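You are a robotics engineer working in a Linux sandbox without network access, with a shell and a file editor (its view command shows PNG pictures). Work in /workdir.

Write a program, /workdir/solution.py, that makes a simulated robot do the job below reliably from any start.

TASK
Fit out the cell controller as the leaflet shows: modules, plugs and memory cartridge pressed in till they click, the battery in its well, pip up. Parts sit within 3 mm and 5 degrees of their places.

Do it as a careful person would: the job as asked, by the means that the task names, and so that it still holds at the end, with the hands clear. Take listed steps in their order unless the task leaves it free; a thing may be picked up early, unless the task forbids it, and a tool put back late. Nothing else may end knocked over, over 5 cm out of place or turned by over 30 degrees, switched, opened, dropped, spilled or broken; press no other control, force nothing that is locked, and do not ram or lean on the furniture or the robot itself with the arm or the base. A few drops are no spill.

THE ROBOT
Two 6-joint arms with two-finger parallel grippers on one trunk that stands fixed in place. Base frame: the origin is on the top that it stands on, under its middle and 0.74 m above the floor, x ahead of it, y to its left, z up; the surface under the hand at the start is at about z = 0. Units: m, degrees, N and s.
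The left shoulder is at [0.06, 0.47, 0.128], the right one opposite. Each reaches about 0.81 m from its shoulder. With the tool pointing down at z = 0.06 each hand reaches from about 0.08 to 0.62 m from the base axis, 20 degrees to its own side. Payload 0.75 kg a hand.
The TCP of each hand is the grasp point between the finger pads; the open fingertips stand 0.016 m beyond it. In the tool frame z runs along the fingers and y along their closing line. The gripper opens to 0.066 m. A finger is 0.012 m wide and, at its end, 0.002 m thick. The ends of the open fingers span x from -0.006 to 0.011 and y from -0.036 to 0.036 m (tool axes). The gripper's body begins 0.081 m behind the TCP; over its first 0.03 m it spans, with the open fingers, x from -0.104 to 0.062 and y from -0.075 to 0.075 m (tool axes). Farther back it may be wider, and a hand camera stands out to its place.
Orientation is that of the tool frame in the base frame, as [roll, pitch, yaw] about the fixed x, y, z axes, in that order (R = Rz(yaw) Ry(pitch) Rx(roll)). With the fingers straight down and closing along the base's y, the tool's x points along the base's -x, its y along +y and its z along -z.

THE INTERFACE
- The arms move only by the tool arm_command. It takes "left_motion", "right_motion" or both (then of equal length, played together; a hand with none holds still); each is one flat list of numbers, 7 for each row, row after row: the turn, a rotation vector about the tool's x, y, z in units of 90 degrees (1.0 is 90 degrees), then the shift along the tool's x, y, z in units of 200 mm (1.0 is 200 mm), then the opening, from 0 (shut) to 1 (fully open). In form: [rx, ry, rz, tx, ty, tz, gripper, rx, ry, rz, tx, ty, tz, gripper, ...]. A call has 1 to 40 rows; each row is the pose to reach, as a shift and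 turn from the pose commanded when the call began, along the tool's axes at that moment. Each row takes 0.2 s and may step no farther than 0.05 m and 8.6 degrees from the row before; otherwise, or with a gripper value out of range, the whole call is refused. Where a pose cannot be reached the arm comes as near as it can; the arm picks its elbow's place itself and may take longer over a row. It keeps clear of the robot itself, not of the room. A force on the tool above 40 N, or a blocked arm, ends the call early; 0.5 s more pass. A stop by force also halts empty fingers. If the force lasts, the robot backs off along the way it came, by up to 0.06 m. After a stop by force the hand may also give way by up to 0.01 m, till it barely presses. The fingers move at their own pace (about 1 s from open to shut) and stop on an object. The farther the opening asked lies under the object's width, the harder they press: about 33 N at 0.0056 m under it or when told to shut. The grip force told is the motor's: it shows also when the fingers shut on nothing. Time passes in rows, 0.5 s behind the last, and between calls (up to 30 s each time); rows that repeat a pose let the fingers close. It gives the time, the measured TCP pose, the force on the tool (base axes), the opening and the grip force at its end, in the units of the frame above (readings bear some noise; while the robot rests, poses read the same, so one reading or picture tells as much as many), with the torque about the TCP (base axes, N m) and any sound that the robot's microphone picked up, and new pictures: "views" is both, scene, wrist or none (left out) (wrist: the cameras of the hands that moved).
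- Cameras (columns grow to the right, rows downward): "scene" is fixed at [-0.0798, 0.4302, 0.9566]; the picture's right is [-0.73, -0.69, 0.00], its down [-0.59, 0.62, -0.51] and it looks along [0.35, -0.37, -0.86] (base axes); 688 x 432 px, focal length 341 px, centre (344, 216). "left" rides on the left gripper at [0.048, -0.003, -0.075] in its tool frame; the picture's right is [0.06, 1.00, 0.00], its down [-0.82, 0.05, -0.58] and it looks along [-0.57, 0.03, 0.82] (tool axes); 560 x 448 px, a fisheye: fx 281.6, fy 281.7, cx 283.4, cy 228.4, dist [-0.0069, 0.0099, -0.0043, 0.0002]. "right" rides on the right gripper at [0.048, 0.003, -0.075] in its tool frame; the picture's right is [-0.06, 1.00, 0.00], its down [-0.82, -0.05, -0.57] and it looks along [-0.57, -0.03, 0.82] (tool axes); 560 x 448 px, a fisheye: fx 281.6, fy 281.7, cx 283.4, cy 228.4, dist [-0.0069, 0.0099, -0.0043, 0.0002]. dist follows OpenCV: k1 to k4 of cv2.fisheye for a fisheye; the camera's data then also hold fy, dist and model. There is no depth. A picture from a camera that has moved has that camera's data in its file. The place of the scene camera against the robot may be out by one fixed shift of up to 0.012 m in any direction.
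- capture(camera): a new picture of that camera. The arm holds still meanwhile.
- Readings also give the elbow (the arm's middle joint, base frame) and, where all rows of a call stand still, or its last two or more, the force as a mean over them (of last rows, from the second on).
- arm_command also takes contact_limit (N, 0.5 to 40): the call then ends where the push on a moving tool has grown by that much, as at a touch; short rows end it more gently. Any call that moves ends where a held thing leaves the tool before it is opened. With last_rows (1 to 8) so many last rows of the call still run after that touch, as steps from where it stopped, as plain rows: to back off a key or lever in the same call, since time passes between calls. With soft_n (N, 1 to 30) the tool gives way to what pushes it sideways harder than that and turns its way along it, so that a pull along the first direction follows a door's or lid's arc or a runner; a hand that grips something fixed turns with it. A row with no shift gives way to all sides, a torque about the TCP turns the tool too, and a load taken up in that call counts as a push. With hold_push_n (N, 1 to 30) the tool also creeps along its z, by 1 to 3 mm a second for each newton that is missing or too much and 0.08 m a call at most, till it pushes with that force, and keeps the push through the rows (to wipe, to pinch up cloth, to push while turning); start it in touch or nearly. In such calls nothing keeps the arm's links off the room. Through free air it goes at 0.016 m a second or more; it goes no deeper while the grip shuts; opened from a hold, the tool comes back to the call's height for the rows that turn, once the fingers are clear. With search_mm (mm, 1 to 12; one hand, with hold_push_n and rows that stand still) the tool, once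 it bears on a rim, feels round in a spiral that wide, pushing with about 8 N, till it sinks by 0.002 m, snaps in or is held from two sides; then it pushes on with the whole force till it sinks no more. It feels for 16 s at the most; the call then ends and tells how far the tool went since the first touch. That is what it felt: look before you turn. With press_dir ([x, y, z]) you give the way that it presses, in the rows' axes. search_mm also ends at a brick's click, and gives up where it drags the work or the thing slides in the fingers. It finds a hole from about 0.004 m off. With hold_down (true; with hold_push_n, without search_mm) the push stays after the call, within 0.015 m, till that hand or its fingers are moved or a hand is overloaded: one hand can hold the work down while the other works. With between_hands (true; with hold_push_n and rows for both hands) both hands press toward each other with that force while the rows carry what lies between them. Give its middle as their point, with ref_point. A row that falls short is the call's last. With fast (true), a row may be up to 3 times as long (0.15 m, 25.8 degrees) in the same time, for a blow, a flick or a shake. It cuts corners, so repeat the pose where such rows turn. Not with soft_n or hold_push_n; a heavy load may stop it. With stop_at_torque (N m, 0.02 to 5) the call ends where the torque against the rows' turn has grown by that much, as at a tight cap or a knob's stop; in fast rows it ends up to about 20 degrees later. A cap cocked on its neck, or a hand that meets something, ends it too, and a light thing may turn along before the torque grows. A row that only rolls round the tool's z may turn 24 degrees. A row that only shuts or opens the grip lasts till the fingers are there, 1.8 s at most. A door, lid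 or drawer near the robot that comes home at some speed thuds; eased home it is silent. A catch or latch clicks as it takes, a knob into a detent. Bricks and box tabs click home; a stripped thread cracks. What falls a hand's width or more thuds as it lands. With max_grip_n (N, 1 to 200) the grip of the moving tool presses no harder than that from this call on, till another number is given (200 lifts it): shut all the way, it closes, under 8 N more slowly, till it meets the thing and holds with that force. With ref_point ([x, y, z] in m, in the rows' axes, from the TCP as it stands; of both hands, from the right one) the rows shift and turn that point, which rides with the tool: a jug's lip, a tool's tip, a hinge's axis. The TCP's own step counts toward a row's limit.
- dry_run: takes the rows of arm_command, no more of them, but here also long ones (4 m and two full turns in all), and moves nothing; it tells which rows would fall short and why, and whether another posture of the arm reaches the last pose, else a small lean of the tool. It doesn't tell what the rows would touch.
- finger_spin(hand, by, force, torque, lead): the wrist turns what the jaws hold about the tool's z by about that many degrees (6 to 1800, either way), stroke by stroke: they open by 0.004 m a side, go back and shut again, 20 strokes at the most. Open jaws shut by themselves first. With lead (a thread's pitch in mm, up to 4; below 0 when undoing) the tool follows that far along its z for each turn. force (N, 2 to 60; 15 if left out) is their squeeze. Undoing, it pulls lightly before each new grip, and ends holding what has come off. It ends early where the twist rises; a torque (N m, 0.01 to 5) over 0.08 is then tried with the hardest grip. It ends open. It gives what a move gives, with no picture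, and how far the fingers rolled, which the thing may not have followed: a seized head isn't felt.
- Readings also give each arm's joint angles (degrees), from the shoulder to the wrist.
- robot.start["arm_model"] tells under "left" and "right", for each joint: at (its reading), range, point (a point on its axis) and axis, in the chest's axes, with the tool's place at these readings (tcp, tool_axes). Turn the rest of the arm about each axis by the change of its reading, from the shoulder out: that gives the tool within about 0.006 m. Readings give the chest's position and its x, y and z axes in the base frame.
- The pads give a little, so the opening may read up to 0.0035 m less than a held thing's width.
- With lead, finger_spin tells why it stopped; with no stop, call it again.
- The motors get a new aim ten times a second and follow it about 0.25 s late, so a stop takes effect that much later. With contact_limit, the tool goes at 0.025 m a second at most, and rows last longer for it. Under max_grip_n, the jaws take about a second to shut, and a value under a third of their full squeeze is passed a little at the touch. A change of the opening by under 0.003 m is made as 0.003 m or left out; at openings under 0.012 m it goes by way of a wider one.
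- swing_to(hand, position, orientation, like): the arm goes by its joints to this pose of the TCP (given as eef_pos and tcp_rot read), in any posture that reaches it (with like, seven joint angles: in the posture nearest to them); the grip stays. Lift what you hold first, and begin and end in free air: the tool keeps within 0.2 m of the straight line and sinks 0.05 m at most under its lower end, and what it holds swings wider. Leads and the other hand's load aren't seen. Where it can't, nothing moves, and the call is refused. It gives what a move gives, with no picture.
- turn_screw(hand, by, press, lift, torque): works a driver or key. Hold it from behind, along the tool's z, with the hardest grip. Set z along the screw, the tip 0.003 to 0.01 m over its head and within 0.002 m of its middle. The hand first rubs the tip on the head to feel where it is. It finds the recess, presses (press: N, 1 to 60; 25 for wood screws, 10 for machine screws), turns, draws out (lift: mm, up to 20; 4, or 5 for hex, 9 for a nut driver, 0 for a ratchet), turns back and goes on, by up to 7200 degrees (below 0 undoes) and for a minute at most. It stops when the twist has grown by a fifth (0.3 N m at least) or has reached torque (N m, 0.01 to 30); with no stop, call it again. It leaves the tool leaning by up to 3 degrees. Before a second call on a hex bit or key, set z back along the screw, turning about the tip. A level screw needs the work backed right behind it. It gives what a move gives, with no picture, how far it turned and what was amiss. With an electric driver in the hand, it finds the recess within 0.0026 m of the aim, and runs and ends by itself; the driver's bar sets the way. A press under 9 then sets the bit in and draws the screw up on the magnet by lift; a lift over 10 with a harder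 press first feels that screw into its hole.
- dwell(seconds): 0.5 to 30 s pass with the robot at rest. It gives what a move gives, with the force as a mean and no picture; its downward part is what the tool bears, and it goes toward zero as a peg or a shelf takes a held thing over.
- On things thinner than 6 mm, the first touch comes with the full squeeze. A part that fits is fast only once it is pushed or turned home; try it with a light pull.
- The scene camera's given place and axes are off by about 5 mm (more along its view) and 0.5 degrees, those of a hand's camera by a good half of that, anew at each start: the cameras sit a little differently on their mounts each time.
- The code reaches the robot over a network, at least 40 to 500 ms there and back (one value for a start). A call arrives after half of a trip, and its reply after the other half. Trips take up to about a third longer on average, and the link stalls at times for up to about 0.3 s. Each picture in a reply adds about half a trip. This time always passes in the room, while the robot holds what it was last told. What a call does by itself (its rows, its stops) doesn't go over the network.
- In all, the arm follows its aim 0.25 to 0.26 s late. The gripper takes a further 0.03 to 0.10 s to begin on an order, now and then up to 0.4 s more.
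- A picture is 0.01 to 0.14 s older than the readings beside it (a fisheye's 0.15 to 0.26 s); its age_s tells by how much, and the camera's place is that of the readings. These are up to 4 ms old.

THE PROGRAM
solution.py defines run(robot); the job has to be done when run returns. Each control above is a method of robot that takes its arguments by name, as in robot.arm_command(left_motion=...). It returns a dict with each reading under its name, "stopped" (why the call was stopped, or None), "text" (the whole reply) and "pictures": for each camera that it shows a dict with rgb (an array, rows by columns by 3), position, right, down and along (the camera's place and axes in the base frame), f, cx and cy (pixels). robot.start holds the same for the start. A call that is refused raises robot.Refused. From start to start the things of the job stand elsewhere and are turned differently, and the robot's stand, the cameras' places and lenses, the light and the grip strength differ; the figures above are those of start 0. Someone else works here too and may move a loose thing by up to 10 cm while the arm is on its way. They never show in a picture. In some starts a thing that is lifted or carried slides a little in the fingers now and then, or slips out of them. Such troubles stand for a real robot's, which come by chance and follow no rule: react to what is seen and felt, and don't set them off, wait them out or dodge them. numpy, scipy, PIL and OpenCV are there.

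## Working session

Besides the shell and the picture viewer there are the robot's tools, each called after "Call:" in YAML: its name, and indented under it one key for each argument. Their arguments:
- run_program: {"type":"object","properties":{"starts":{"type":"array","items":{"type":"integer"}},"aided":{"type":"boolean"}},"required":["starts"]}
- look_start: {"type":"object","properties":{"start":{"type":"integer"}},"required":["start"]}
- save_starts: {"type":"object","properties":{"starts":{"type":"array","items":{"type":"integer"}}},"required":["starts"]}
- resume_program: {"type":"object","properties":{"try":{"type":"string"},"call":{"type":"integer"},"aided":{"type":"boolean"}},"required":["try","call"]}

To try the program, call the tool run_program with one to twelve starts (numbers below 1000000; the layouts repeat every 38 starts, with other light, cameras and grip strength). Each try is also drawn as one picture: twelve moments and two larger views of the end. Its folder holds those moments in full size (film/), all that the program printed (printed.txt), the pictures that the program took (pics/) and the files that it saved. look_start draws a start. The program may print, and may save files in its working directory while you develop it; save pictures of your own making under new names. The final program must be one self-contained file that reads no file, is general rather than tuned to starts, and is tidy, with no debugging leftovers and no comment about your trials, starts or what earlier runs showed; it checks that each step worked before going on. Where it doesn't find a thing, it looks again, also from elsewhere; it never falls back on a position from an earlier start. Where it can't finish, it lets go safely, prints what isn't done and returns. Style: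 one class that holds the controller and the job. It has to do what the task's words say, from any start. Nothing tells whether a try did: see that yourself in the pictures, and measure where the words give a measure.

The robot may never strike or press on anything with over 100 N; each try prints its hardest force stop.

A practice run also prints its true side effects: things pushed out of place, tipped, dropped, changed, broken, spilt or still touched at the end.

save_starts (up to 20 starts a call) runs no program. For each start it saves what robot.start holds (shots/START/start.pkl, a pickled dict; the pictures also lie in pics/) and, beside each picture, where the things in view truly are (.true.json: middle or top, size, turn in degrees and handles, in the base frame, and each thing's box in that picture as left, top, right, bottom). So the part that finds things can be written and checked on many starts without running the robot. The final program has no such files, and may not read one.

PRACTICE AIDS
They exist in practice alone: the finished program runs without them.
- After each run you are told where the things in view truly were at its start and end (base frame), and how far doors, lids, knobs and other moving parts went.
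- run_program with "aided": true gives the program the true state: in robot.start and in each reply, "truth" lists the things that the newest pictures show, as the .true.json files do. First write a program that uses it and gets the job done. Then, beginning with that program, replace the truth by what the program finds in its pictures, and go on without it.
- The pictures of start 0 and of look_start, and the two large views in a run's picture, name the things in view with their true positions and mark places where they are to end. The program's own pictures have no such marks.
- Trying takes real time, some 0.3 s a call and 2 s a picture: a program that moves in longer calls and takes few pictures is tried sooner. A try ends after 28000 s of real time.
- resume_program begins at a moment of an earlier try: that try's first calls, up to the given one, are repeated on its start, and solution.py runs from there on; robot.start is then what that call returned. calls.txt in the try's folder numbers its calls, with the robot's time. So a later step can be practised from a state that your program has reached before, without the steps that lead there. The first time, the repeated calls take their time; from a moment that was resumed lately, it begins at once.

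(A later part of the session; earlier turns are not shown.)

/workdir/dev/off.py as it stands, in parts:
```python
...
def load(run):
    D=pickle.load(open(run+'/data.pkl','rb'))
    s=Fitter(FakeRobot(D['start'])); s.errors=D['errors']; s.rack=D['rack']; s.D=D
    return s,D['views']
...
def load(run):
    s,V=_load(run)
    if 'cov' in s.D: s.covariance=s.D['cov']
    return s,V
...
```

```bash
cd /workdir && cat src/g_work.py; cat dev/trace.py dev/build.sh dev/off.py dev/mkres.py dev/b1.py
```

```text
    # ---------------------------------------------------------------- taking and setting down

    def sight_part(self, view, name):
        """Corrects the place of a part that the hand hovers over."""
        before = self.where[name]
        self.review(view)
        if self.missing():
            raise Trouble("something has been moved")
        score, T = self.match(view, name, [before], 0.012)[0]
        T, edges = self.fit_lying(view, name, T, 2.5)
        self.note_pose("hover %.2f %.2f" % (score, edges), name, T)  #D
        if score < 0.3 or edges < 0.4 or score + edges < 1:
            self.inspected.discard(name)
            raise Trouble("it does not lie as it did")
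        if "module" in name and T[2, 2] > 0.9:
            self.note("lettering %.2f" % self.lettering(view, T))  #D
            if self.lettering(view, T) < -0.5:
                self.where[name] = T @ pose(axes=turn(Z, 180))
                raise Trouble("it faces the other way")
        self.where[name] = T

    def pick(self, hand, name, tool):
        """Takes a part, after a last look at it from above the grip."""
        grip = inv(tool) @ self.where[name]
        width = self.gap(name, grip)
        self.widen(hand, width + 0.014)
        self.travel(hand, self.hover(name, self.where[name], tool), views="wrist")
        for _ in range(3):
            self.sight_part(self.picture(hand), name)
            tool = self.where[name] @ inv(grip)
            above = self.hover(name, self.where[name], tool)
            if np.linalg.norm(to_twist(inv(self.tool(hand)) @ above) / TWIST_UNIT) < 4:
                break
            self.require(self.slide(hand, above, views="wrist"))
        lower = pose(-0.008 * Z) @ above
        self.follow(hand, self.line(hand, self.tool(hand), lower, 3) + self.line(hand, lower, tool)[1:], 0.35)
        self.note("down", to_twist(inv(tool) @ self.tool(hand)) / TWIST_UNIT)  #D
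        there = np.linalg.norm((self.tool(hand) - tool)[:3, 3]) < 0.004
        if there:
            self.set_fingers(hand, 0)
            self.note("shut", self.reply[hand + "_grip_width"], width)  #D
        if not there or abs(self.reply[hand + "_grip_width"] - width + 0.001) > 0.0035:
            self.set_fingers(hand, width + 0.014)
            self.slide(hand, above)
            self.inspected.discard(name)
            raise Trouble("the grip has missed")
        self.load, self.origin = name, self.where.pop(name)
        self.grip = inv(self.tool(hand)) @ self.origin
        self.grip[1, 3] = 0
        self.first_grip = self.grip
        self.require(self.slide(hand, pose(0.03 * Z) @ tool, views="wrist"))
        self.measure_grip(hand)

    def holding(self, hand):
        return self.reply[hand + "_grip_width"] > self.gap(self.load, self.grip) - 0.006

    def measure_grip(self, hand):
        """Checks that the part is still held, and sees how it sits in the fingers; gives the picture."""
        view = self.picture(hand)
        if not self.holding(hand):
            raise Trouble("it has slipped out")
        whole, lens, tip = dict(view, open=self.unhidden(view, False)), self.lens(hand), pose(0.012 * Z)
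        down = -self.tool(hand)[2, :3] * (1, 0, 1)

        def fitted(grip, sigmas):
            seen, _, score = self.fit(whole, inv(lens) @ grip, lambda eye: self.part_edges(self.load, eye), [],
                                      spread(sigmas, inv(grip) @ tip), 30)
            return score, lens @ seen

        score, self.grip = fitted(self.first_grip, [1.2, 0.6, 1.2, 0.4, 1, 0.4])
        slid = [fitted(pose(shift * down) @ tip @ pose(axes=turn(Y, angle)) @ inv(tip) @ self.first_grip, [2, 0.6, 2, 0.5, 4, 0.5])
                for shift in np.arange(0, 0.021, 0.005) for angle in (-12, 0, 12)]
        merit, grip = max(((s - 0.07 - 0.46 * abs(to_twist(g @ inv(self.first_grip))[4]), g) for s, g in slid), key=lambda f: f[0])
        if merit > score:
            self.first_grip = self.grip = grip
        self.note_grip(hand, score, merit)  #D
        return view

    def set_down(self, hand, goal):
        """Stands the held part on the table."""
        name = self.load
        self.travel(hand, pose(0.025 * Z) @ goal @ inv(self.grip), views="wrist")
        self.measure_grip(hand)
        tool = pose(-0.0015 * Z) @ goal @ inv(self.grip)
        self.slide(hand, tool, 0.25)
        self.note("set", to_twist(inv(tool) @ self.tool(hand)) / TWIST_UNIT, self.reply[hand + "_force"])  #D
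        if not self.holding(hand):
            raise Trouble("it has slipped out")
        if self.tool(hand)[2, 3] > tool[2, 3] + 0.008:
            raise Trouble("something is in the way")
        self.release(hand, pose((self.tool(hand) @ self.grip)[:3, 3] * (1, 1, 0) + goal[2, 3] * Z, goal[:3, :3]), 0.014)
        self.require(self.slide(hand, self.hover(name, goal, tool)))

    def release(self, hand, T, play):
        self.set_fingers(hand, self.gap(self.load, self.grip) + play)
        self.where[self.load], self.load = T, None

    def recover(self):
        """Leaves the working hand empty: a part that it still holds goes back where it came from."""
        hand = self.working
        self.take(self.robot.dwell(seconds=1))
        if self.load and self.holding(hand):
            if self.tool(hand)[2, 3] < 0.12:
                self.slide(hand, pose(0.03 * Z) @ self.tool(hand))
            self.inspected.discard(self.load)
            self.set_down(hand, self.origin)
        elif self.load:
            self.tumbled.add(self.load)
            self.lose(self.load, self.tool(hand)[:3, 3])
            self.load = None
            self.slide(hand, pose(0.04 * Z) @ self.tool(hand))

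    # ---------------------------------------------------------------- fitting

    def fit_assembly(self, view, start, sigmas, names, rack=True):
        """Fits the named parts in their seats, with or without the rack, to the picture; gives what fit gives."""
        rack_edges, boxes = self.rack_model()
        solids = [(pose(), boxes)] + [(self.seat_of(name), np.array([(-HALF[name], HALF[name])])) for name in {*self.fitted, *names}]
        if self.load:
            solids.append((inv(self.lens(view["hand"]) @ start) @ self.grip, np.array([(-HALF[self.load] - MM, HALF[self.load] + MM)])))

        def edges(eye):
            own = [moved_edges(self.seat_of(name), self.part_edges(name, apply(inv(self.seat_of(name)), eye))) for name in names]
            return np.vstack(own + [rack_edges] * rack)

        return self.fit(view, start, edges, solids, spread(sigmas, pose(apply(inv(start), 0.1 * Z))))

    def sight_seat(self, view, name):
        """The rack's pose as this picture shows it at the seat of that part."""
        camera = self.camera(view)
        seen, _, score = self.fit_assembly(view, inv(camera) @ self.rack, [1.5, 1.5, 1.2, 0.4, 0.4, 0.4], self.fitted)
        self.note("seat %.2f" % score, to_twist(inv(self.rack @ self.seat_of(name)) @ camera @ seen @ self.seat_of(name)) / TWIST_UNIT)  #D
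        if "module" not in name:
            seen = self.fit_assembly(view, seen, [0.6, 0.6, 0.2, 0.1, 0.1, 0.5], [SEATS[name][0] + " module"], False)[0]
        return camera @ seen

    def line_up(self, hand, goal, height):
        """Brings the held part to that height over its goal by sight; gives the aim that took it there, and the goal as seen."""
        name, aim = self.load, None
        for count in range(8):
            view = self.measure_grip(hand)
            seen = self.sight_seat(view, name) @ inv(self.rack) @ goal
            above = pose(height * Z) @ seen @ inv(self.grip)
            q = self.joints_for(hand, above)
            miss = apply(self.tool(hand) @ self.grip, -HALF[name] * Z) - apply(above @ self.grip, -HALF[name] * Z)
            self.note("miss", miss / MM, (q - self.joints(hand)))  #D
            if aim is not None and np.hypot(*miss[:2]) < (0.2 + 0.08 * count) * MM and abs(q - self.joints(hand)).max() < 1:
                break
            if aim is None or np.linalg.norm(miss) > 0.004:
                aim, way = q, np.where(self.joints_for(hand, pose(-0.01 * Z) @ above) > q, 1.0, -1.0)
                over = pose(max(miss[2], 0.004) * Z) @ above
                self.require(self.follow(hand, self.line(hand, self.tool(hand), over, 3) + self.line(hand, over, pose(0.003 * Z) @ above)[1:], 0.4))
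            else:
                aim = aim + (1 if count < 3 else 0.7) * (q - self.joints(hand))
            self.settle(hand, aim, way, views="wrist")
        return aim, seen

    def lower(self, hand, aim, start, depths, force=0):
        """Goes straight down from the joint angles start, which that aim led to, and adds a push."""
        tool = self.tool(hand, start)
        path = [aim - start + self.joints_for(hand, pose(-depth * Z) @ tool) for depth in depths]
        return self.send(hand, [self.order_for(hand, q, self.way[hand], -force * Z) for q in path + path[-1:]])

    def push_home(self, hand, aim, start, depth):
        """Pushes harder and harder till the part snaps in, then eases off; tells whether it did."""
        for force in range(0, 53, 4):
            last = self.snapped
            if not self.lower(hand, aim, start, [depth], force) or last:
                break
            self.note("push", force, "%.1f" % ((self.tool(hand)[2, 3] - self.tool(hand, start)[2, 3] + depth) / MM), self.reply[hand + "_force"], self.snapped)  #D
        self.resume_control(hand)
        self.send(hand, [self.order_for(hand, self.joints(hand), 0, -3 * Z)] * 2)
        return self.snapped

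    def insert(self, hand, goal):
        """Puts the held part into its seat and lets go."""
        name = self.load
        entry = (RACK_TOP if "module" in name else MODULE_TOP) * MM + HALF[name][2] - goal[2, 3]
        height = entry + 0.005
        self.travel(hand, pose((0.066 if "module" in name else height + 0.015) * Z) @ goal @ inv(self.grip), views="wrist")
        for count in range(5):
            aim, seen = self.line_up(hand, goal, height)
            start = self.joints(hand)
            depth = (self.tool(hand) @ self.grip - seen)[2, 3]
            self.snapped = False
            self.lower(hand, aim, start, np.linspace(0, depth - entry + 0.006, 10))
            sunk = entry - (self.tool(hand) @ self.grip - seen)[2, 3]
            self.note("sunk %.1f" % (sunk / MM), self.reply[hand + "_force"]); self.note_true(hand)  #D
            if (sunk > 0.002 or count > 1) and hand not in self.adrift:
                if "battery" in name:
                    self.lower(hand, aim, start, np.linspace(depth - entry + 0.006, depth + 0.002, 6))
                else:
                    self.push_home(hand, aim, start, depth)
                self.measure_grip(hand)
                self.note("after", apply(inv(seen), (self.tool(hand) @ self.grip)[:3, 3]) / MM)  #D
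                if self.snapped or (self.tool(hand) @ self.grip - seen)[2, 3] < entry - 0.003:
                    self.release(hand, goal, 0.007)
                    self.require(self.slide(hand, pose(0.04 * Z) @ self.tool(hand), views="wrist"))
                    return
            self.require(self.slide(hand, pose((height + 0.003) * Z) @ seen @ inv(self.grip), 0.3, views="wrist"))
        raise Trouble("it does not go in")

    def press(self, hand, name):
        """Presses a part that stands in its seat home with the shut fingertips."""
        self.set_fingers(hand, 0)
        spot = apply(self.sight_seat(self.picture(hand), name) @ self.seat_of(name), HALF[name] * Z + 0.016 * Y * ("module" in name))
        axes = levelled(self.tool(hand)[:3, :3])
        tool = pose(spot - axes @ (0.002, 0, 0.0165), axes)
        self.require(self.slide(hand, pose(0.02 * Z) @ tool))
        self.require(self.slide(hand, pose(0.01 * Z) @ tool, 0.2))
        start = self.joints(hand)
        self.lower(hand, start, start, np.linspace(0, 0.01, 6))
        self.push_home(hand, start, start, 0.01)
        self.require(self.slide(hand, pose(0.03 * Z) @ tool))

    def sits(self, hand, name):
        """Whether the part is seen in its seat."""
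        view = self.picture(hand)
        start = inv(self.camera(view)) @ self.sight_seat(view, name)
        seen, _, score = self.fit_assembly(view, start, [1.5, 1.5, 1.5, 0.3, 0.3, 1], [name], False)
        miss = (seen @ self.seat_of(name) - start @ self.seat_of(name))[:3, 3]
        self.note("sits %.2f" % score, inv(start)[:3, :3] @ miss / MM, "match %.2f" % self.match(view, name, [self.camera(view) @ start @ self.seat_of(name)], 0.002)[0][0])  #D
        return score > 0.3 and np.linalg.norm(miss) < 0.003

    # ---------------------------------------------------------------- the job

    def install(self, name):
        """Brings one part into its seat, by way of as many grips as it takes."""
        troubles = 0
        for _ in range(30):
            try:
                if self.load:
                    self.recover()
                if self.missing():
                    self.survey()
                if name not in self.inspected:
                    self.inspect(name)
                    continue
                hand, tool, goal, fitting = self.plan(name)
                self.note("PLAN", name, hand, "tilt %.0f" % np.degrees(np.arcsin(tool[2, 0])), self.where[name][:2, 3], goal[:3, 3], round(goal[2, 2]), fitting)  #D
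                self.pick(hand, name, tool)
                if not fitting:
                    self.set_down(hand, goal)
                    continue
                self.insert(hand, goal)
                if not self.snapped and "battery" not in name:
                    self.press(hand, name)
                self.sits(hand, name)  #D
                if self.snapped or ("battery" in name and self.sits(hand, name)):
                    self.fitted.append(name)
                    self.note_pose("DONE", name, goal)  #D
                    return
                raise Trouble("it has not gone home")
            except Trouble as trouble:
                self.note("TROUBLE", name, trouble)  #D
                troubles += 1
                if troubles > 8:
                    raise
        raise Trouble("it cannot be brought to its seat")

    def finish(self):
        """Lets go safely and takes the hands clear."""
        for _ in range(3):
            try:
                self.recover()
                self.travel(self.working, self.parking(self.working))
                return
            except (Trouble, self.robot.Refused):
                continue

    def work(self):
        try:
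            self.find_workplace()
            for hand in sorted(HANDS, key=lambda h: h != self.working):
                self.calibrate_arm(hand)
            for name in PARTS:
                self.install(name)
        except (Trouble, self.robot.Refused) as trouble:
            print(f"Stopped, since {trouble}.")
        self.finish()
        left = [name for name in PARTS if name not in self.fitted]
        print("Not fitted: " + ", ".join(left) if left else "All parts are fitted.")


def run(robot):
    Fitter(robot).work()


import pickle, time, sys, traceback, re
np.set_printoptions(precision=2, suppress=True, linewidth=200)
LOG = open('log.txt', 'w')
class Spy:
    def __init__(s, robot):
        s.r = robot; s.start = robot.start; s.Refused = robot.Refused; s.log = []; s.n = 0; s.t = 0
        s.TR = {t['name']: t for t in robot.start.get('truth') or []}; s.fresh = set()
    def __getattr__(s, name):
        def f(**kw):
            s.n += 1
            r = getattr(s.r, name)(**kw)
            s.log.append((name, kw, {k: v for k, v in r.items() if k != 'pictures'}))
            s.t = r.get('t', s.t)
            if r.get('pictures'):
                s.TR.update({t['name']: t for t in r.get('truth') or []}); s.fresh = {t['name'] for t in r.get('truth') or []}
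            x = [l for l in r['text'].split('\n') if not re.match(r'(t:|left_|right_|chest|left joints|right joints|truth)', l)]
            if name != 'dry_run' and (r.get('stopped') or any('heard' in l or 'reach' in l for l in x)):
                print(s.n, '   !!', name, ' | '.join(x)[:260], file=LOG, flush=True)
            return r
        return f
class Traced(Fitter):
    views = []
    def note(s, *a):
        print(s.robot.n, *[round(float(x), 4) if isinstance(x, (float, np.floating)) else np.array2string(x, precision=3 if abs(x).max() < 1 and len(x) < 4 else 2) if isinstance(x, np.ndarray) else x for x in a], file=LOG, flush=True)
    def err(s, name, T):
        t = s.robot.TR.get(name)
        if t is None or T is None: return ''
        return 'err %s%s tilt %.0f/%s' % (np.round((T[:3, 3] - t['centre']) / MM, 1), '' if name in s.robot.fresh else '?', np.degrees(np.arccos(np.clip(T[2, 2], -1, 1))), t['tilt'])
    def note_pose(s, tag, name, T):
        s.note(tag, name, s.err(name, T), 't=%.0f' % s.robot.t if tag == 'DONE' else '')
    def note_grip(s, hand, score, merit):
        s.note('grip %.2f %.2f%s' % (score, merit, ' SLID' if merit > score else ''), np.round(s.grip[:3, 3] / MM, 1), s.err(s.load, s.tool(hand) @ s.grip))
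    def note_true(s, hand):
        pass
    def picture(s, hand):
        v = Fitter.picture(s, hand)
        s.views.append(dict({k: x for k, x in v.items() if k not in ('smooth', 'open', 'rgb')}, jpg=cv2.imencode('.png', v['rgb'])[1] if KEEP else None, tag=sys._getframe(1).f_code.co_name, n=s.robot.n, truth=dict(s.robot.TR), load=s.load, grip=s.grip, first_grip=s.first_grip, where=dict(s.where), fitted=list(s.fitted), errors={h: e.copy() for h, e in s.errors.items()}, rack=s.rack, leaflet=s.leaflet, table=dict(s.table_colour), tumbled=set(s.tumbled)))
        return v
    def dump(s):
        pickle.dump(dict(views=s.views, errors=s.errors, rack=s.rack, mount=s.mount, log=s.robot.log, TR=s.robot.TR, start=s.robot.start, cov=s.covariance), open('data.pkl', 'wb'))
KEEP = True
def run(robot):
    s = Traced(Spy(robot))
    try:
        s.work()
    except Exception:
        s.note(traceback.format_exc()); print('exception')
    finally:
        s.note('END t=%.0f cpu=%.0f' % (s.robot.t, time.process_time())); s.dump()
#!/bin/bash
# usage: build.sh [extra files...]  -> traced solution ; build.sh final -> clean solution
cd /workdir
if [ "$1" = final ]; then cat src/*.py | grep -v '#D$' > solution.py; else cat src/*.py dev/trace.py "$@" > solution.py; fi
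python3 -m py_compile solution.py && wc -l solution.py
import sys, pickle, time, glob, json
SRC=sorted(glob.glob('/workdir/src/*.py'))
exec(''.join(open(f).read() for f in SRC))
np.set_printoptions(precision=3, suppress=True, linewidth=200)
class FakeRobot:
    def __init__(s,start): s.start=start
def load(run):
    D=pickle.load(open(run+'/data.pkl','rb'))
    s=Fitter(FakeRobot(D['start'])); s.errors=D['errors']; s.rack=D['rack']; s.D=D
    return s,D['views']
def save(name,rgb): cv2.imwrite(name,np.ascontiguousarray(np.clip(rgb,0,255).astype(np.uint8)[...,::-1]))
def grid(im,xs,ys,step,label=2):
    im=np.ascontiguousarray(np.clip(im,0,255).astype(np.uint8))
    for k in range(int(np.ceil(min(xs)/step)),int(max(xs)/step)+1):
        c=int(np.argmin(abs(xs-k*step))); im[::3,c]=(255,255,0) if k else (255,0,0)
        if k%label==0: cv2.putText(im,'%d'%round(k*step*1000),(c-8,10),0,.33,(255,255,255))
    for k in range(int(np.ceil(min(ys)/step)),int(max(ys)/step)+1):
        c=int(np.argmin(abs(ys-k*step))); im[c,::3]=(255,255,0) if k else (255,0,0)
        if k%label==0: cv2.putText(im,'%d'%round(k*step*1000),(0,c+3),0,.33,(255,255,255))
    return im
def ready(s,v):
    v=dict(v); v['smooth']=cv2.GaussianBlur(v['rgb'].astype(np.float32),(0,0),0.7); v['open']=s.unhidden(v); return v
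_load=load
def load(run):
    s,V=_load(run)
    if 'cov' in s.D: s.covariance=s.D['cov']
    return s,V
PAL={'table':(0,110,110),'grey':(170,170,170),'blue':(40,90,255),'red':(255,30,30),'green':(40,220,40),'yellow':(255,255,0),'purple':(190,60,255),'orange':(255,150,0)}
def classim(s,v):
    m=s.colours(v); return sum(m[k][...,None]*np.array(PAL[k]) for k in m)
def crop(s,v,n,T,size=150,rgb=None,edges=None):
    M=inv(s.camera(v))@T; c=s.project(v,M[:3,3]); r=1.15*np.linalg.norm(HALF[n])*v['f']/np.linalg.norm(M[:3,3])+3
    S=size/(2*r); A=np.array([[S,0,size/2-S*c[0]],[0,S,size/2-S*c[1]]])
    im=cv2.warpAffine(v['rgb'] if rgb is None else rgb,A,(size,size),flags=cv2.INTER_CUBIC)
    E=s.part_edges(n,inv(M)[:3,3]) if edges is None else edges
    for u,e in zip(s.project(v,apply(M,E[:,:3]))*S+A[:,2],E):
        cv2.circle(im,np.int32(u*16),10,(255,255,255) if e[2]>0 else (255,0,255),-1,cv2.LINE_AA,4)
    return np.ascontiguousarray(im[::-1,::-1])
def sheet(ims,cols,name='tmp/m.png'):
    ims=list(ims)+[ims[0]*0]*(-len(ims)%cols); save(name,np.vstack([np.hstack(ims[i:i+cols]) for i in range(0,len(ims),cols)]))
def restore(s,v):
    v=dict(v); v['rgb']=cv2.imdecode(v['jpg'],1)
    s.errors=v['errors']; s.rack=v['rack']; s.leaflet=v['leaflet']; s.where=dict(v['where']); s.fitted=list(v['fitted']); s.load=v['load']; s.grip=v['grip']; s.first_grip=v['first_grip']; s.table_colour=dict(v['table']); s.tumbled=set(v['tumbled'])
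    h=v['hand']; s.reading[h]=v['reading']; s.lash[h]=np.zeros(6); s.working=h
    s.reply=dict(s.reply); s.reply[h+'_grip_width']=v['width']
    v=ready(s,v); s.picture=lambda hand: v
    return v
def at(V,n): return [v for v in V if v['n']<=n][-1]
Fitter.note=lambda s,*a: print(*a) if getattr(s,'loud',0) else None
Fitter.note_pose=lambda s,tag,n,T: s.note(tag,n,None if T is None else T[:3,3])
Fitter.note_grip=lambda s,h,a,b: setattr(s,'gs',(a,b))
# usage: mkres.py run call body.py -> traced solution that resumes with the logged state
import sys, pickle, base64, subprocess, zlib
D=pickle.load(open('runs/'+sys.argv[1]+'/data.pkl','rb')); n=int(sys.argv[2])
v=[v for v in D['views'] if v['n']<=n][-1]
start=dict(D['start']); start['pictures']={k:{a:(b if a!='rgb' else b[:,:,:1]*0) for a,b in p.items()} for k,p in start['pictures'].items()}
S=dict(start=start,cov=D['cov'],v={k:x for k,x in v.items() if k!='jpg'})
open('tmp/res.py','w').write('''
import base64, zlib
STATE = pickle.loads(zlib.decompress(base64.b64decode(%r)))
def resumed(robot):
    spy = Spy(robot); now = robot.start; spy.start = STATE['start']; v = STATE['v']; spy.n = %d; spy.TR = dict(v['truth'])
    s = Traced(spy); s.take(now); s.covariance = STATE['cov']
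    s.errors, s.rack, s.leaflet, s.where, s.fitted, s.load, s.grip, s.first_grip, s.table_colour, s.tumbled, s.working = [v[k] for k in 'errors rack leaflet where fitted load grip first_grip table tumbled hand'.split()]
    s.opening = {h: 0.0 if s.load and h == s.working else min(1.0, now[h + '_grip_width'] / 0.066) for h in HANDS}
    s.origin = s.load and s.resting(s.load, apply(s.rack, np.array([0, -0.1, 0])), 'upright', 0)
    return s
def run(robot):
    s = resumed(robot)
    try: body(s)
    except Exception: s.note(traceback.format_exc()); print('exception')
    finally: s.note('END t=%%.0f cpu=%%.0f' %% (s.robot.t, time.process_time())); s.dump()
'''%(base64.b64encode(zlib.compress(pickle.dumps(S))),n))
subprocess.run(['dev/build.sh','tmp/res.py',sys.argv[3]])

def body(s):
    h = s.working; name = s.load; goal = s.rack @ s.seat_of(name)
    if 'battery' in name: goal = pose(goal[:3, 3], levelled((s.tool(h) @ s.grip)[:3, :3]))
    entry = (RACK_TOP if "module" in name else MODULE_TOP) * MM + HALF[name][2] - goal[2, 3]
    s.resume_control(h)
    for off in OFFS:
        s.slide(h, pose((entry + 0.012) * Z) @ goal @ inv(s.grip), views='wrist')
        view = s.measure_grip(h); seen = s.sight_seat(view, name) @ inv(s.rack) @ goal
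        s.slide(h, pose((off[0] * MM, off[1] * MM, entry + 0.003)) @ seen @ inv(s.grip), 0.2, views='wrist')
        view = s.measure_grip(h); seen = s.sight_seat(view, name) @ inv(s.rack) @ goal
        s.note('before', (s.tool(h) @ s.grip - seen)[:3, 3] / MM - (0, 0, entry / MM))
        t = s.robot.t
        s.take(s.robot.arm_command(**{h + '_motion': [0, 0, 0, 0, 0, 0, 0.0] * 10}, hold_push_n=PUSH, search_mm=4, views='wrist')); s.adrift.add(h)
        s.note(' | '.join(l for l in s.reply['text'].split('\n') if not re.match(r'(t:|left_|right_|chest|left joints|right joints|truth)', l)), 'dt %.1f' % (s.robot.t - t), s.reply[h + '_force'])
        s.measure_grip(h)
        s.note('after', (s.tool(h) @ s.grip - seen)[:3, 3] / MM - (0, 0, entry / MM))
        s.slide(h, pose(0.02 * Z) @ s.tool(h), 0.2)
OFFS = [(2, 0), (0, 2), (-2, 0), (0, -2), (0, 0), (2, 2)]; PUSH = 6
```

View /workdir/start0/pics/000_scene.png

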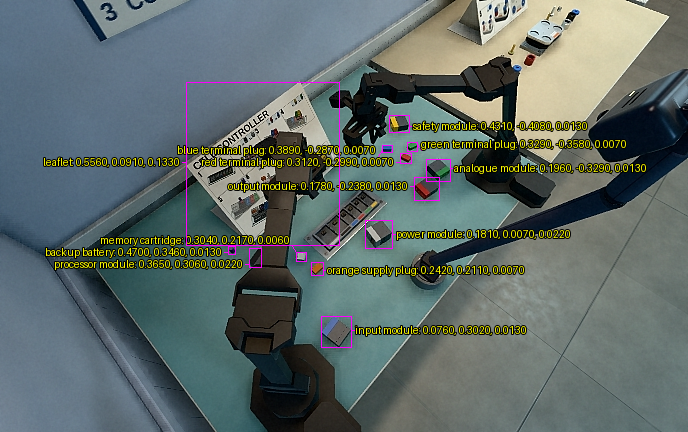

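```bash
cd /workdir && cat dev/t6.py dev/t13.py dev/t14.py dev/t15.py dev/lg.py; ls runs shots | head -80; ls runs/015_start1 | head; ls shots/1; python3 -c "
import json
d=json.load(open('shots/1/pics/'+sorted(__import__('os').listdir('shots/1/pics'))[-1]))
print(json.dumps(d)[:1500])"
```

```text
exec(open('dev/off.py').read())
import os
for n in range(38):
    f='shots/%d/pics'%n
    T={}
    for j in glob.glob('shots/%d/**/*.true.json'%n,recursive=True):
        d=json.load(open(j)); d=d if isinstance(d,list) else d.get('things',d)
        for t in d: T[t['name']]=t
    out=[]
    for k,t in T.items():
        if k not in PARTS: continue
        c=np.array(t.get('centre') or t.get('middle'))
        r=[np.hypot(*(c-SHOULDER[h])[:2]) for h in HANDS]
        if min(r)<0.2 or np.hypot(*c[:2])<0.13 or min(r)>0.55: out.append('%s (%.3f %.3f) r=%.3f/%.2f p=%.3f'%(k,*c[:2],min(r),max(r),np.hypot(*c[:2])))
    print(n,len(T),'; '.join(out))
exec(open('dev/off.py').read())
def show(s,v,name,size=440,r=0.045):
    h=v['hand']; s.measure_grip(h); seat=s.sight_seat(v,name); cam=s.camera(v)
    M=inv(cam)@seat@s.seat_of(name); c=s.project(v,M[:3,3]); R=r*v['f']/np.linalg.norm(M[:3,3])
    S=size/(2*R); A=np.array([[S,0,size/2-S*c[0]],[0,S,size/2-S*c[1]]])
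    g=np.clip(255*(v['rgb']/255.)**0.6,0,255).astype(np.uint8)
    im=cv2.warpAffine(g,A,(size,size),flags=cv2.INTER_CUBIC)
    def dots(M,E,col):
        for u in s.project(v,apply(M,E[:,:3]))*S+A[:,2]: cv2.circle(im,np.int32(u*16),14,col,-1,cv2.LINE_AA,4)
    G=inv(s.lens(h))@s.grip; dots(G,s.part_edges(name,inv(G)[:3,3]),(255,0,255))
    if 'module' not in name:
        m=SEATS[name][0]+' module'; G=inv(cam)@seat@s.seat_of(m); dots(G,s.part_edges(m,inv(G)[:3,3]),(255,255,0))
    return np.ascontiguousarray(im[::-1,::-1])
if __name__=='__main__':
    ims=[]
    for r,ns in (('015_start5',(396,404,649,665)),('015_start1',(347,351))):
        s,V=load('runs/'+r); s.loud=1
        for n in ns:
            v=restore(s,at(V,n)); ims.append(show(s,v,s.load))
    sheet(ims,3)
exec(open('dev/off.py').read())
def showg(s,v,grips,size=264):
    h=v['hand']; name=s.load; M=inv(s.lens(h))@grips[0]; c=s.project(v,M[:3,3]); R=1.3*np.linalg.norm(HALF[name])*v['f']/np.linalg.norm(M[:3,3])+8
    S=size/(2*R); A=np.array([[S,0,size/2-S*c[0]],[0,S,size/2-S*c[1]]])
    g=np.clip(255*(v['rgb']/255.)**0.7,0,255).astype(np.uint8)
    im=cv2.warpAffine(g,A,(size,size),flags=cv2.INTER_CUBIC)
    for grip,col in zip(grips,((255,255,0),(255,0,255))):
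        G=inv(s.lens(h))@grip
        for u in s.project(v,apply(G,s.part_edges(name,inv(G)[:3,3])[:,:3]))*S+A[:,2]: cv2.circle(im,np.int32(u*16),12,col,-1,cv2.LINE_AA,4)
    return np.ascontiguousarray(im[::-1,::-1])
if __name__=='__main__':
    ims=[]
    for r,ns in (('015_start5',(194,223,242,298,395,428,450,462,472,481,521,583)),('015_start8',(383,458)),('020_start1',(378,))):
        s,V=load('runs/'+r)
        for n in ns:
            v=restore(s,at(V,n)); g0=s.first_grip; s.measure_grip(v['hand']); ims.append(showg(s,v,[g0,s.grip])); cv2.putText(ims[-1],'%d %.2f %.2f'%(n,*s.gs),(3,14),0,.5,(255,255,255))
    sheet(ims,5)
exec(open('dev/off.py').read())
old=Fitter.edge_candidates
def new(self, view, pixels, normals, steps, reach):
    offsets = np.arange(-reach - 1.5, reach + 1.51, 0.5)
    profile = 0
    for side in (-1.5, 0, 1.5):
        at = pixels[:, None] + offsets[:, None] * normals[:, None] + side * normals[:, None, ::-1] * (1, -1)
        profile = profile + cv2.remap(view["smooth"], *np.float32(np.moveaxis(at, -1, 0)), cv2.INTER_CUBIC) / 3
    level = np.maximum(profile, 0) + 12
    if MODE==1: level = level.mean(1, keepdims=True)
    else: level = cv2.GaussianBlur(level, (0, 1), sigmaX=MODE, borderType=cv2.BORDER_REPLICATE)[:, 1:-1]
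    slope = (profile[:, 2:] - profile[:, :-2]) / level
    slope = np.where(steps.any(1)[:, None], (slope * steps[:, None]).sum(-1), np.linalg.norm(slope, axis=-1))
    before, peak, after = slope[:, :-2], slope[:, 1:-1], slope[:, 2:]
    offsets = offsets[2:-2] + 0.25 * (before - after) / np.minimum(before - 2 * peak + after, -1e-9)
    strength = np.where((peak >= before) & (peak > after) & (peak > 0), peak, 0)
    best = np.argsort(-strength, 1)[:, :4]
    strength = np.take_along_axis(strength, best, 1)
    quality = strength ** 2 / (strength ** 2 + 0.03 ** 2) * (0.5 + 0.5 * strength / (strength[:, :1] + 1e-9))
    return np.take_along_axis(offsets, best, 1), quality
if __name__=='__main__':
  for r in ('015_start5','015_start1','015_start8'):
    s,V=load('runs/'+r); R={}; lastn=-9
    for v in V:
        if v['tag']!='measure_grip': continue
        first=v['n']>lastn+3 or v['load']!=lastl; lastn=v['n']; lastl=v['load']
        if not first or abs(v['grip']-v['first_grip']).max()>0: continue
        v=restore(s,v); h=v['hand']; whole=dict(v,open=s.unhidden(v,False)); lens=s.lens(h); row=[]
        for f,MODE in ((old,0),(new,1),(new,10)):
            Fitter.edge_candidates=f; T=inv(lens)@s.first_grip
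            for k in range(2): T,_,sc=s.fit(whole,T,lambda eye:s.part_edges(s.load,eye),[],spread([3,1,3,.4,1,.4],inv(s.first_grip)@pose(.012*Z)),30)
            row+=[(np.linalg.norm(T[:3,3])-np.linalg.norm((inv(lens)@s.first_grip)[:3,3]))*1000,sc]
        R.setdefault((h,s.load),[]).append(row)
    for k,x in R.items(): print(r[4:],k,len(x),np.round(np.mean(x,0),2),np.round(np.std(x,0)[::2],1))
import pickle,sys,re
D=pickle.load(open(sys.argv[1]+'/data.pkl','rb'))
a,b=(int(sys.argv[2]),int(sys.argv[3])) if len(sys.argv)>2 else (0,9999)
for i,(n,kw,r) in enumerate(D['log']):
    if not a<=i+1<=b: continue
    x=[l for l in r['text'].split('\n') if not re.match(r'(t:|left_|right_|chest|left joints|right joints|truth)',l)]
    h='left' if 'left_motion' in kw or kw.get('hand')=='left' else 'right'
    if x or len(sys.argv)>2: print(i+1,n,h,len(kw.get(h+'_motion',[]))//7,r.get('t'),r.get(h+'_eef_pos'),r.get(h+'_force'),r.get(h+'_grip_width'),r.get(h+'_joint angles') if len(sys.argv)>4 else '',r['stopped'],' | '.join(x)[:400])
runs:
002_start1
004_start0
005_start0
006_start1
006_start2
006_start3
007_start0
007_start1
007_start2
007_start3
007_start4
007_start8
008_start1
009_start0
009_start11
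009_start17
009_start2
009_start22
009_start24
009_start3
009_start35
009_start5
009_start8
010_start3
010_start8
011_start0
011_start1
012_start0
013_start1
013_start3
013_start8
014_start1
014_start8
015_start1
015_start35
015_start5
015_start8
016_start1
016_start8
017_start1
018_start1
019_start1
020_start1

shots:
0
1
10
11
12
13
14
15
16
17
18
19
2
20
21
22
23
24
25
26
27
28
29
3
30
31
32
33
34
35
36
37
38
39
calls.txt
data.pkl
film
film.png
log.txt
pics
printed.txt
solution.py
pics
start.pkl
{"time_s": 0.0, "things": [{"name": "backup battery", "centre": [0.118, 0.17, 0.013], "size": [0.014, 0.014, 0.025], "yaw": -84.0, "tilt": 0, "foot_top_z": [0.0, 0.025], "box": [276, 200, 281, 208]}, {"name": "power module", "centre": [0.35, 0.156, 0.022], "size": [0.044, 0.052, 0.058], "yaw": -74.0, "tilt": 90, "foot_top_z": [0.0, 0.044], "box": [323, 154, 346, 178]}, {"name": "processor module", "centre": [0.43, 0.332, 0.022], "size": [0.044, 0.052, 0.058], "yaw": -140.0, "tilt": 90, "foot_top_z": [0.0, 0.044], "box": [307, 114, 327, 138]}, {"name": "input module", "centre": [0.284, 0.252, 0.013], "size": [0.026, 0.052, 0.058], "yaw": 108.0, "tilt": 90, "foot_top_z": [0.0, 0.026], "box": [289, 152, 312, 173]}, {"name": "output module", "centre": [0.287, -0.261, 0.013], "size": [0.026, 0.052, 0.058], "yaw": 150.0, "tilt": 90, "foot_top_z": [0.0, 0.026], "box": [403, 249, 416, 267]}, {"name": "analogue module", "centre": [0.407, -0.375, 0.013], "size": [0.026, 0.052, 0.058], "yaw": 20.0, "tilt": 90, "foot_top_z": [0.0, 0.026], "box": [457, 244, 482, 270]}, {"name": "safety module", "centre": [0.401, -0.189, 0.013], "size": [0.026, 0.052, 0.058], "yaw": 74.0, "tilt": 90, "foot_top_z": [0.0, 0.026]}, {"name": "blue terminal plug", "centre": [0.393, -0.273, 0.007], "size": [0.014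, 0.032, 0.02], "yaw": 173.0, "tilt": 90, "foot_top_z": [0.0, 0.014]}, {"name": "red terminal plug", "centre": [0.253, 0.133, 0.007], "size": [0.014, 0.032, 0.02], "yaw": 151.0, "tilt": 90, "foot_top_z":
```

```bash
cd /workdir && python3 dev/t6.py; python3 - <<'E'
import pickle
d=pickle.load(open('/workdir/tmp/dry.pkl','rb'))
print(type(d), len(d), [ (type(x), len(x)) for x in d] if not isinstance(d,dict) else d.keys())
E
```

```text
0 14 input module (0.076 0.302) r=0.169/0.77 p=0.311; analogue module (0.196 -0.329) r=0.196/0.81 p=0.383
1 14 green terminal plug (0.124 -0.351) r=0.135/0.82 p=0.372
2 14 power module (0.174 0.329) r=0.181/0.81 p=0.372; analogue module (0.230 -0.472) r=0.170/0.96 p=0.525; red terminal plug (0.413 -0.027) r=0.566/0.61 p=0.414
3 14 processor module (0.093 -0.086) r=0.385/0.56 p=0.127; output module (0.142 -0.341) r=0.153/0.82 p=0.369; orange supply plug (0.386 0.021) r=0.555/0.59 p=0.387
4 14 processor module (0.100 0.333) r=0.143/0.80 p=0.348; analogue module (0.434 0.050) r=0.562/0.64 p=0.437
5 14 backup battery (0.088 0.287) r=0.185/0.76 p=0.300; red terminal plug (0.201 -0.334) r=0.196/0.82 p=0.390
6 14 power module (0.221 0.402) r=0.175/0.89 p=0.459; processor module (0.071 0.286) r=0.184/0.76 p=0.295; output module (0.120 -0.280) r=0.199/0.75 p=0.305; analogue module (0.001 -0.128) r=0.347/0.60 p=0.128; orange supply plug (0.142 0.340) r=0.154/0.81 p=0.368
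7 14 input module (0.255 0.469) r=0.195/0.96 p=0.534; safety module (0.119 -0.299) r=0.181/0.77 p=0.322
8 14 output module (0.110 -0.052) r=0.421/0.52 p=0.122
9 14 processor module (0.147 0.314) r=0.179/0.79 p=0.347; blue terminal plug (0.214 -0.351) r=0.195/0.84 p=0.411; orange supply plug (0.453 0.025) r=0.594/0.63 p=0.454; memory cartridge (0.401 -0.001) r=0.580/0.58 p=0.401
10 14 power module (0.242 0.514) r=0.187/1.00 p=0.568; input module (0.161 0.308) r=0.191/0.78 p=0.348; analogue module (0.213 -0.397) r=0.170/0.88 p=0.451
11 14 processor module (0.409 -0.002) r=0.584/0.59 p=0.409
12 14 blue terminal plug (0.117 0.013) r=0.461/0.49 p=0.118; red terminal plug (0.022 -0.340) r=0.135/0.81 p=0.341
13 14 power module (0.073 0.278) r=0.192/0.75 p=0.287; green terminal plug (0.239 -0.384) r=0.199/0.87 p=0.452; yellow terminal plug (0.378 0.015) r=0.555/0.58 p=0.378
14 14 backup battery (0.077 0.278) r=0.193/0.75 p=0.288; analogue module (0.391 -0.014) r=0.563/0.59 p=0.391
15 14 blue terminal plug (0.172 -0.380) r=0.144/0.86 p=0.417
16 14 backup battery (0.091 0.058) r=0.413/0.53 p=0.108; red terminal plug (0.171 -0.393) r=0.135/0.87 p=0.429; orange supply plug (0.390 0.019) r=0.559/0.59 p=0.390; memory cartridge (0.100 0.282) r=0.192/0.75 p=0.299
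17 13 backup battery (0.160 0.340) r=0.164/0.82 p=0.376
18 14 output module (0.059 -0.276) r=0.194/0.75 p=0.282; memory cartridge (0.150 0.350) r=0.150/0.82 p=0.381
19 14 output module (0.100 -0.068) r=0.404/0.54 p=0.121
20 14 processor module (0.430 -0.026) r=0.578/0.62 p=0.431; blue terminal plug (0.164 -0.323) r=0.180/0.80 p=0.362
21 14 backup battery (0.079 0.045) r=0.425/0.52 p=0.091; processor module (0.072 0.326) r=0.144/0.80 p=0.334; safety module (0.366 0.006) r=0.556/0.57 p=0.366; yellow terminal plug (0.154 -0.301) r=0.193/0.78 p=0.338; memory cartridge (0.156 0.351) r=0.153/0.83 p=0.384
22 14 memory cartridge (0.080 -0.060) r=0.410/0.53 p=0.100
23 14 safety module (0.408 0.020) r=0.569/0.60 p=0.408; red terminal plug (0.181 -0.350) r=0.170/0.83 p=0.394
24 14 power module (0.212 0.548) r=0.171/1.03 p=0.588; input module (0.143 0.336) r=0.158/0.81 p=0.365; analogue module (0.020 -0.108) r=0.364/0.58 p=0.110
25 13 output module (0.205 -0.358) r=0.183/0.84 p=0.413
26 14 input module (0.200 0.359) r=0.179/0.84 p=0.411; safety module (0.132 -0.324) r=0.163/0.80 p=0.350
27 14 input module (0.456 0.062) r=0.569/0.66 p=0.460; safety module (0.457 -0.065) r=0.567/0.67 p=0.462
28 14 analogue module (0.144 -0.326) r=0.167/0.80 p=0.356; blue terminal plug (0.025 -0.114) r=0.358/0.59 p=0.117
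29 14 analogue module (0.250 -0.417) r=0.197/0.91 p=0.486; safety module (0.428 -0.046) r=0.561/0.63 p=0.430
30 14 backup battery (0.399 -0.014) r=0.568/0.59 p=0.399; processor module (0.213 0.443) r=0.155/0.93 p=0.492; input module (0.123 0.010) r=0.464/0.48 p=0.123; output module (0.443 0.069) r=0.555/0.66 p=0.448; red terminal plug (0.178 -0.352) r=0.167/0.83 p=0.394
31 14 power module (0.426 -0.017) r=0.582/0.61 p=0.426; processor module (0.066 0.104) r=0.366/0.57 p=0.123
32 14 output module (0.033 -0.111) r=0.360/0.58 p=0.116; analogue module (0.211 -0.395) r=0.169/0.88 p=0.448; red terminal plug (0.082 -0.002) r=0.469/0.47 p=0.082
33 14 input module (0.048 0.281) r=0.189/0.75 p=0.285; yellow terminal plug (0.219 -0.480) r=0.159/0.96 p=0.528; orange supply plug (0.105 -0.005) r=0.467/0.48 p=0.105
34 14 power module (0.211 0.380) r=0.176/0.86 p=0.435; yellow terminal plug (0.447 0.040) r=0.579/0.64 p=0.449
35 14 processor module (-0.015 0.122) r=0.356/0.60 p=0.123; input module (0.066 0.283) r=0.187/0.75 p=0.291; green terminal plug (0.204 -0.367) r=0.177/0.85 p=0.420
36 14 output module (0.207 -0.523) r=0.156/1.00 p=0.562; yellow terminal plug (0.374 -0.014) r=0.554/0.58 p=0.374
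37 14 red terminal plug (0.426 -0.057) r=0.552/0.64 p=0.430; yellow terminal plug (0.580 -0.268) r=0.558/0.90 p=0.639
<class 'tuple'> 2 [(<class 'list'>, 8619), (<class 'list'>, 441)]
```

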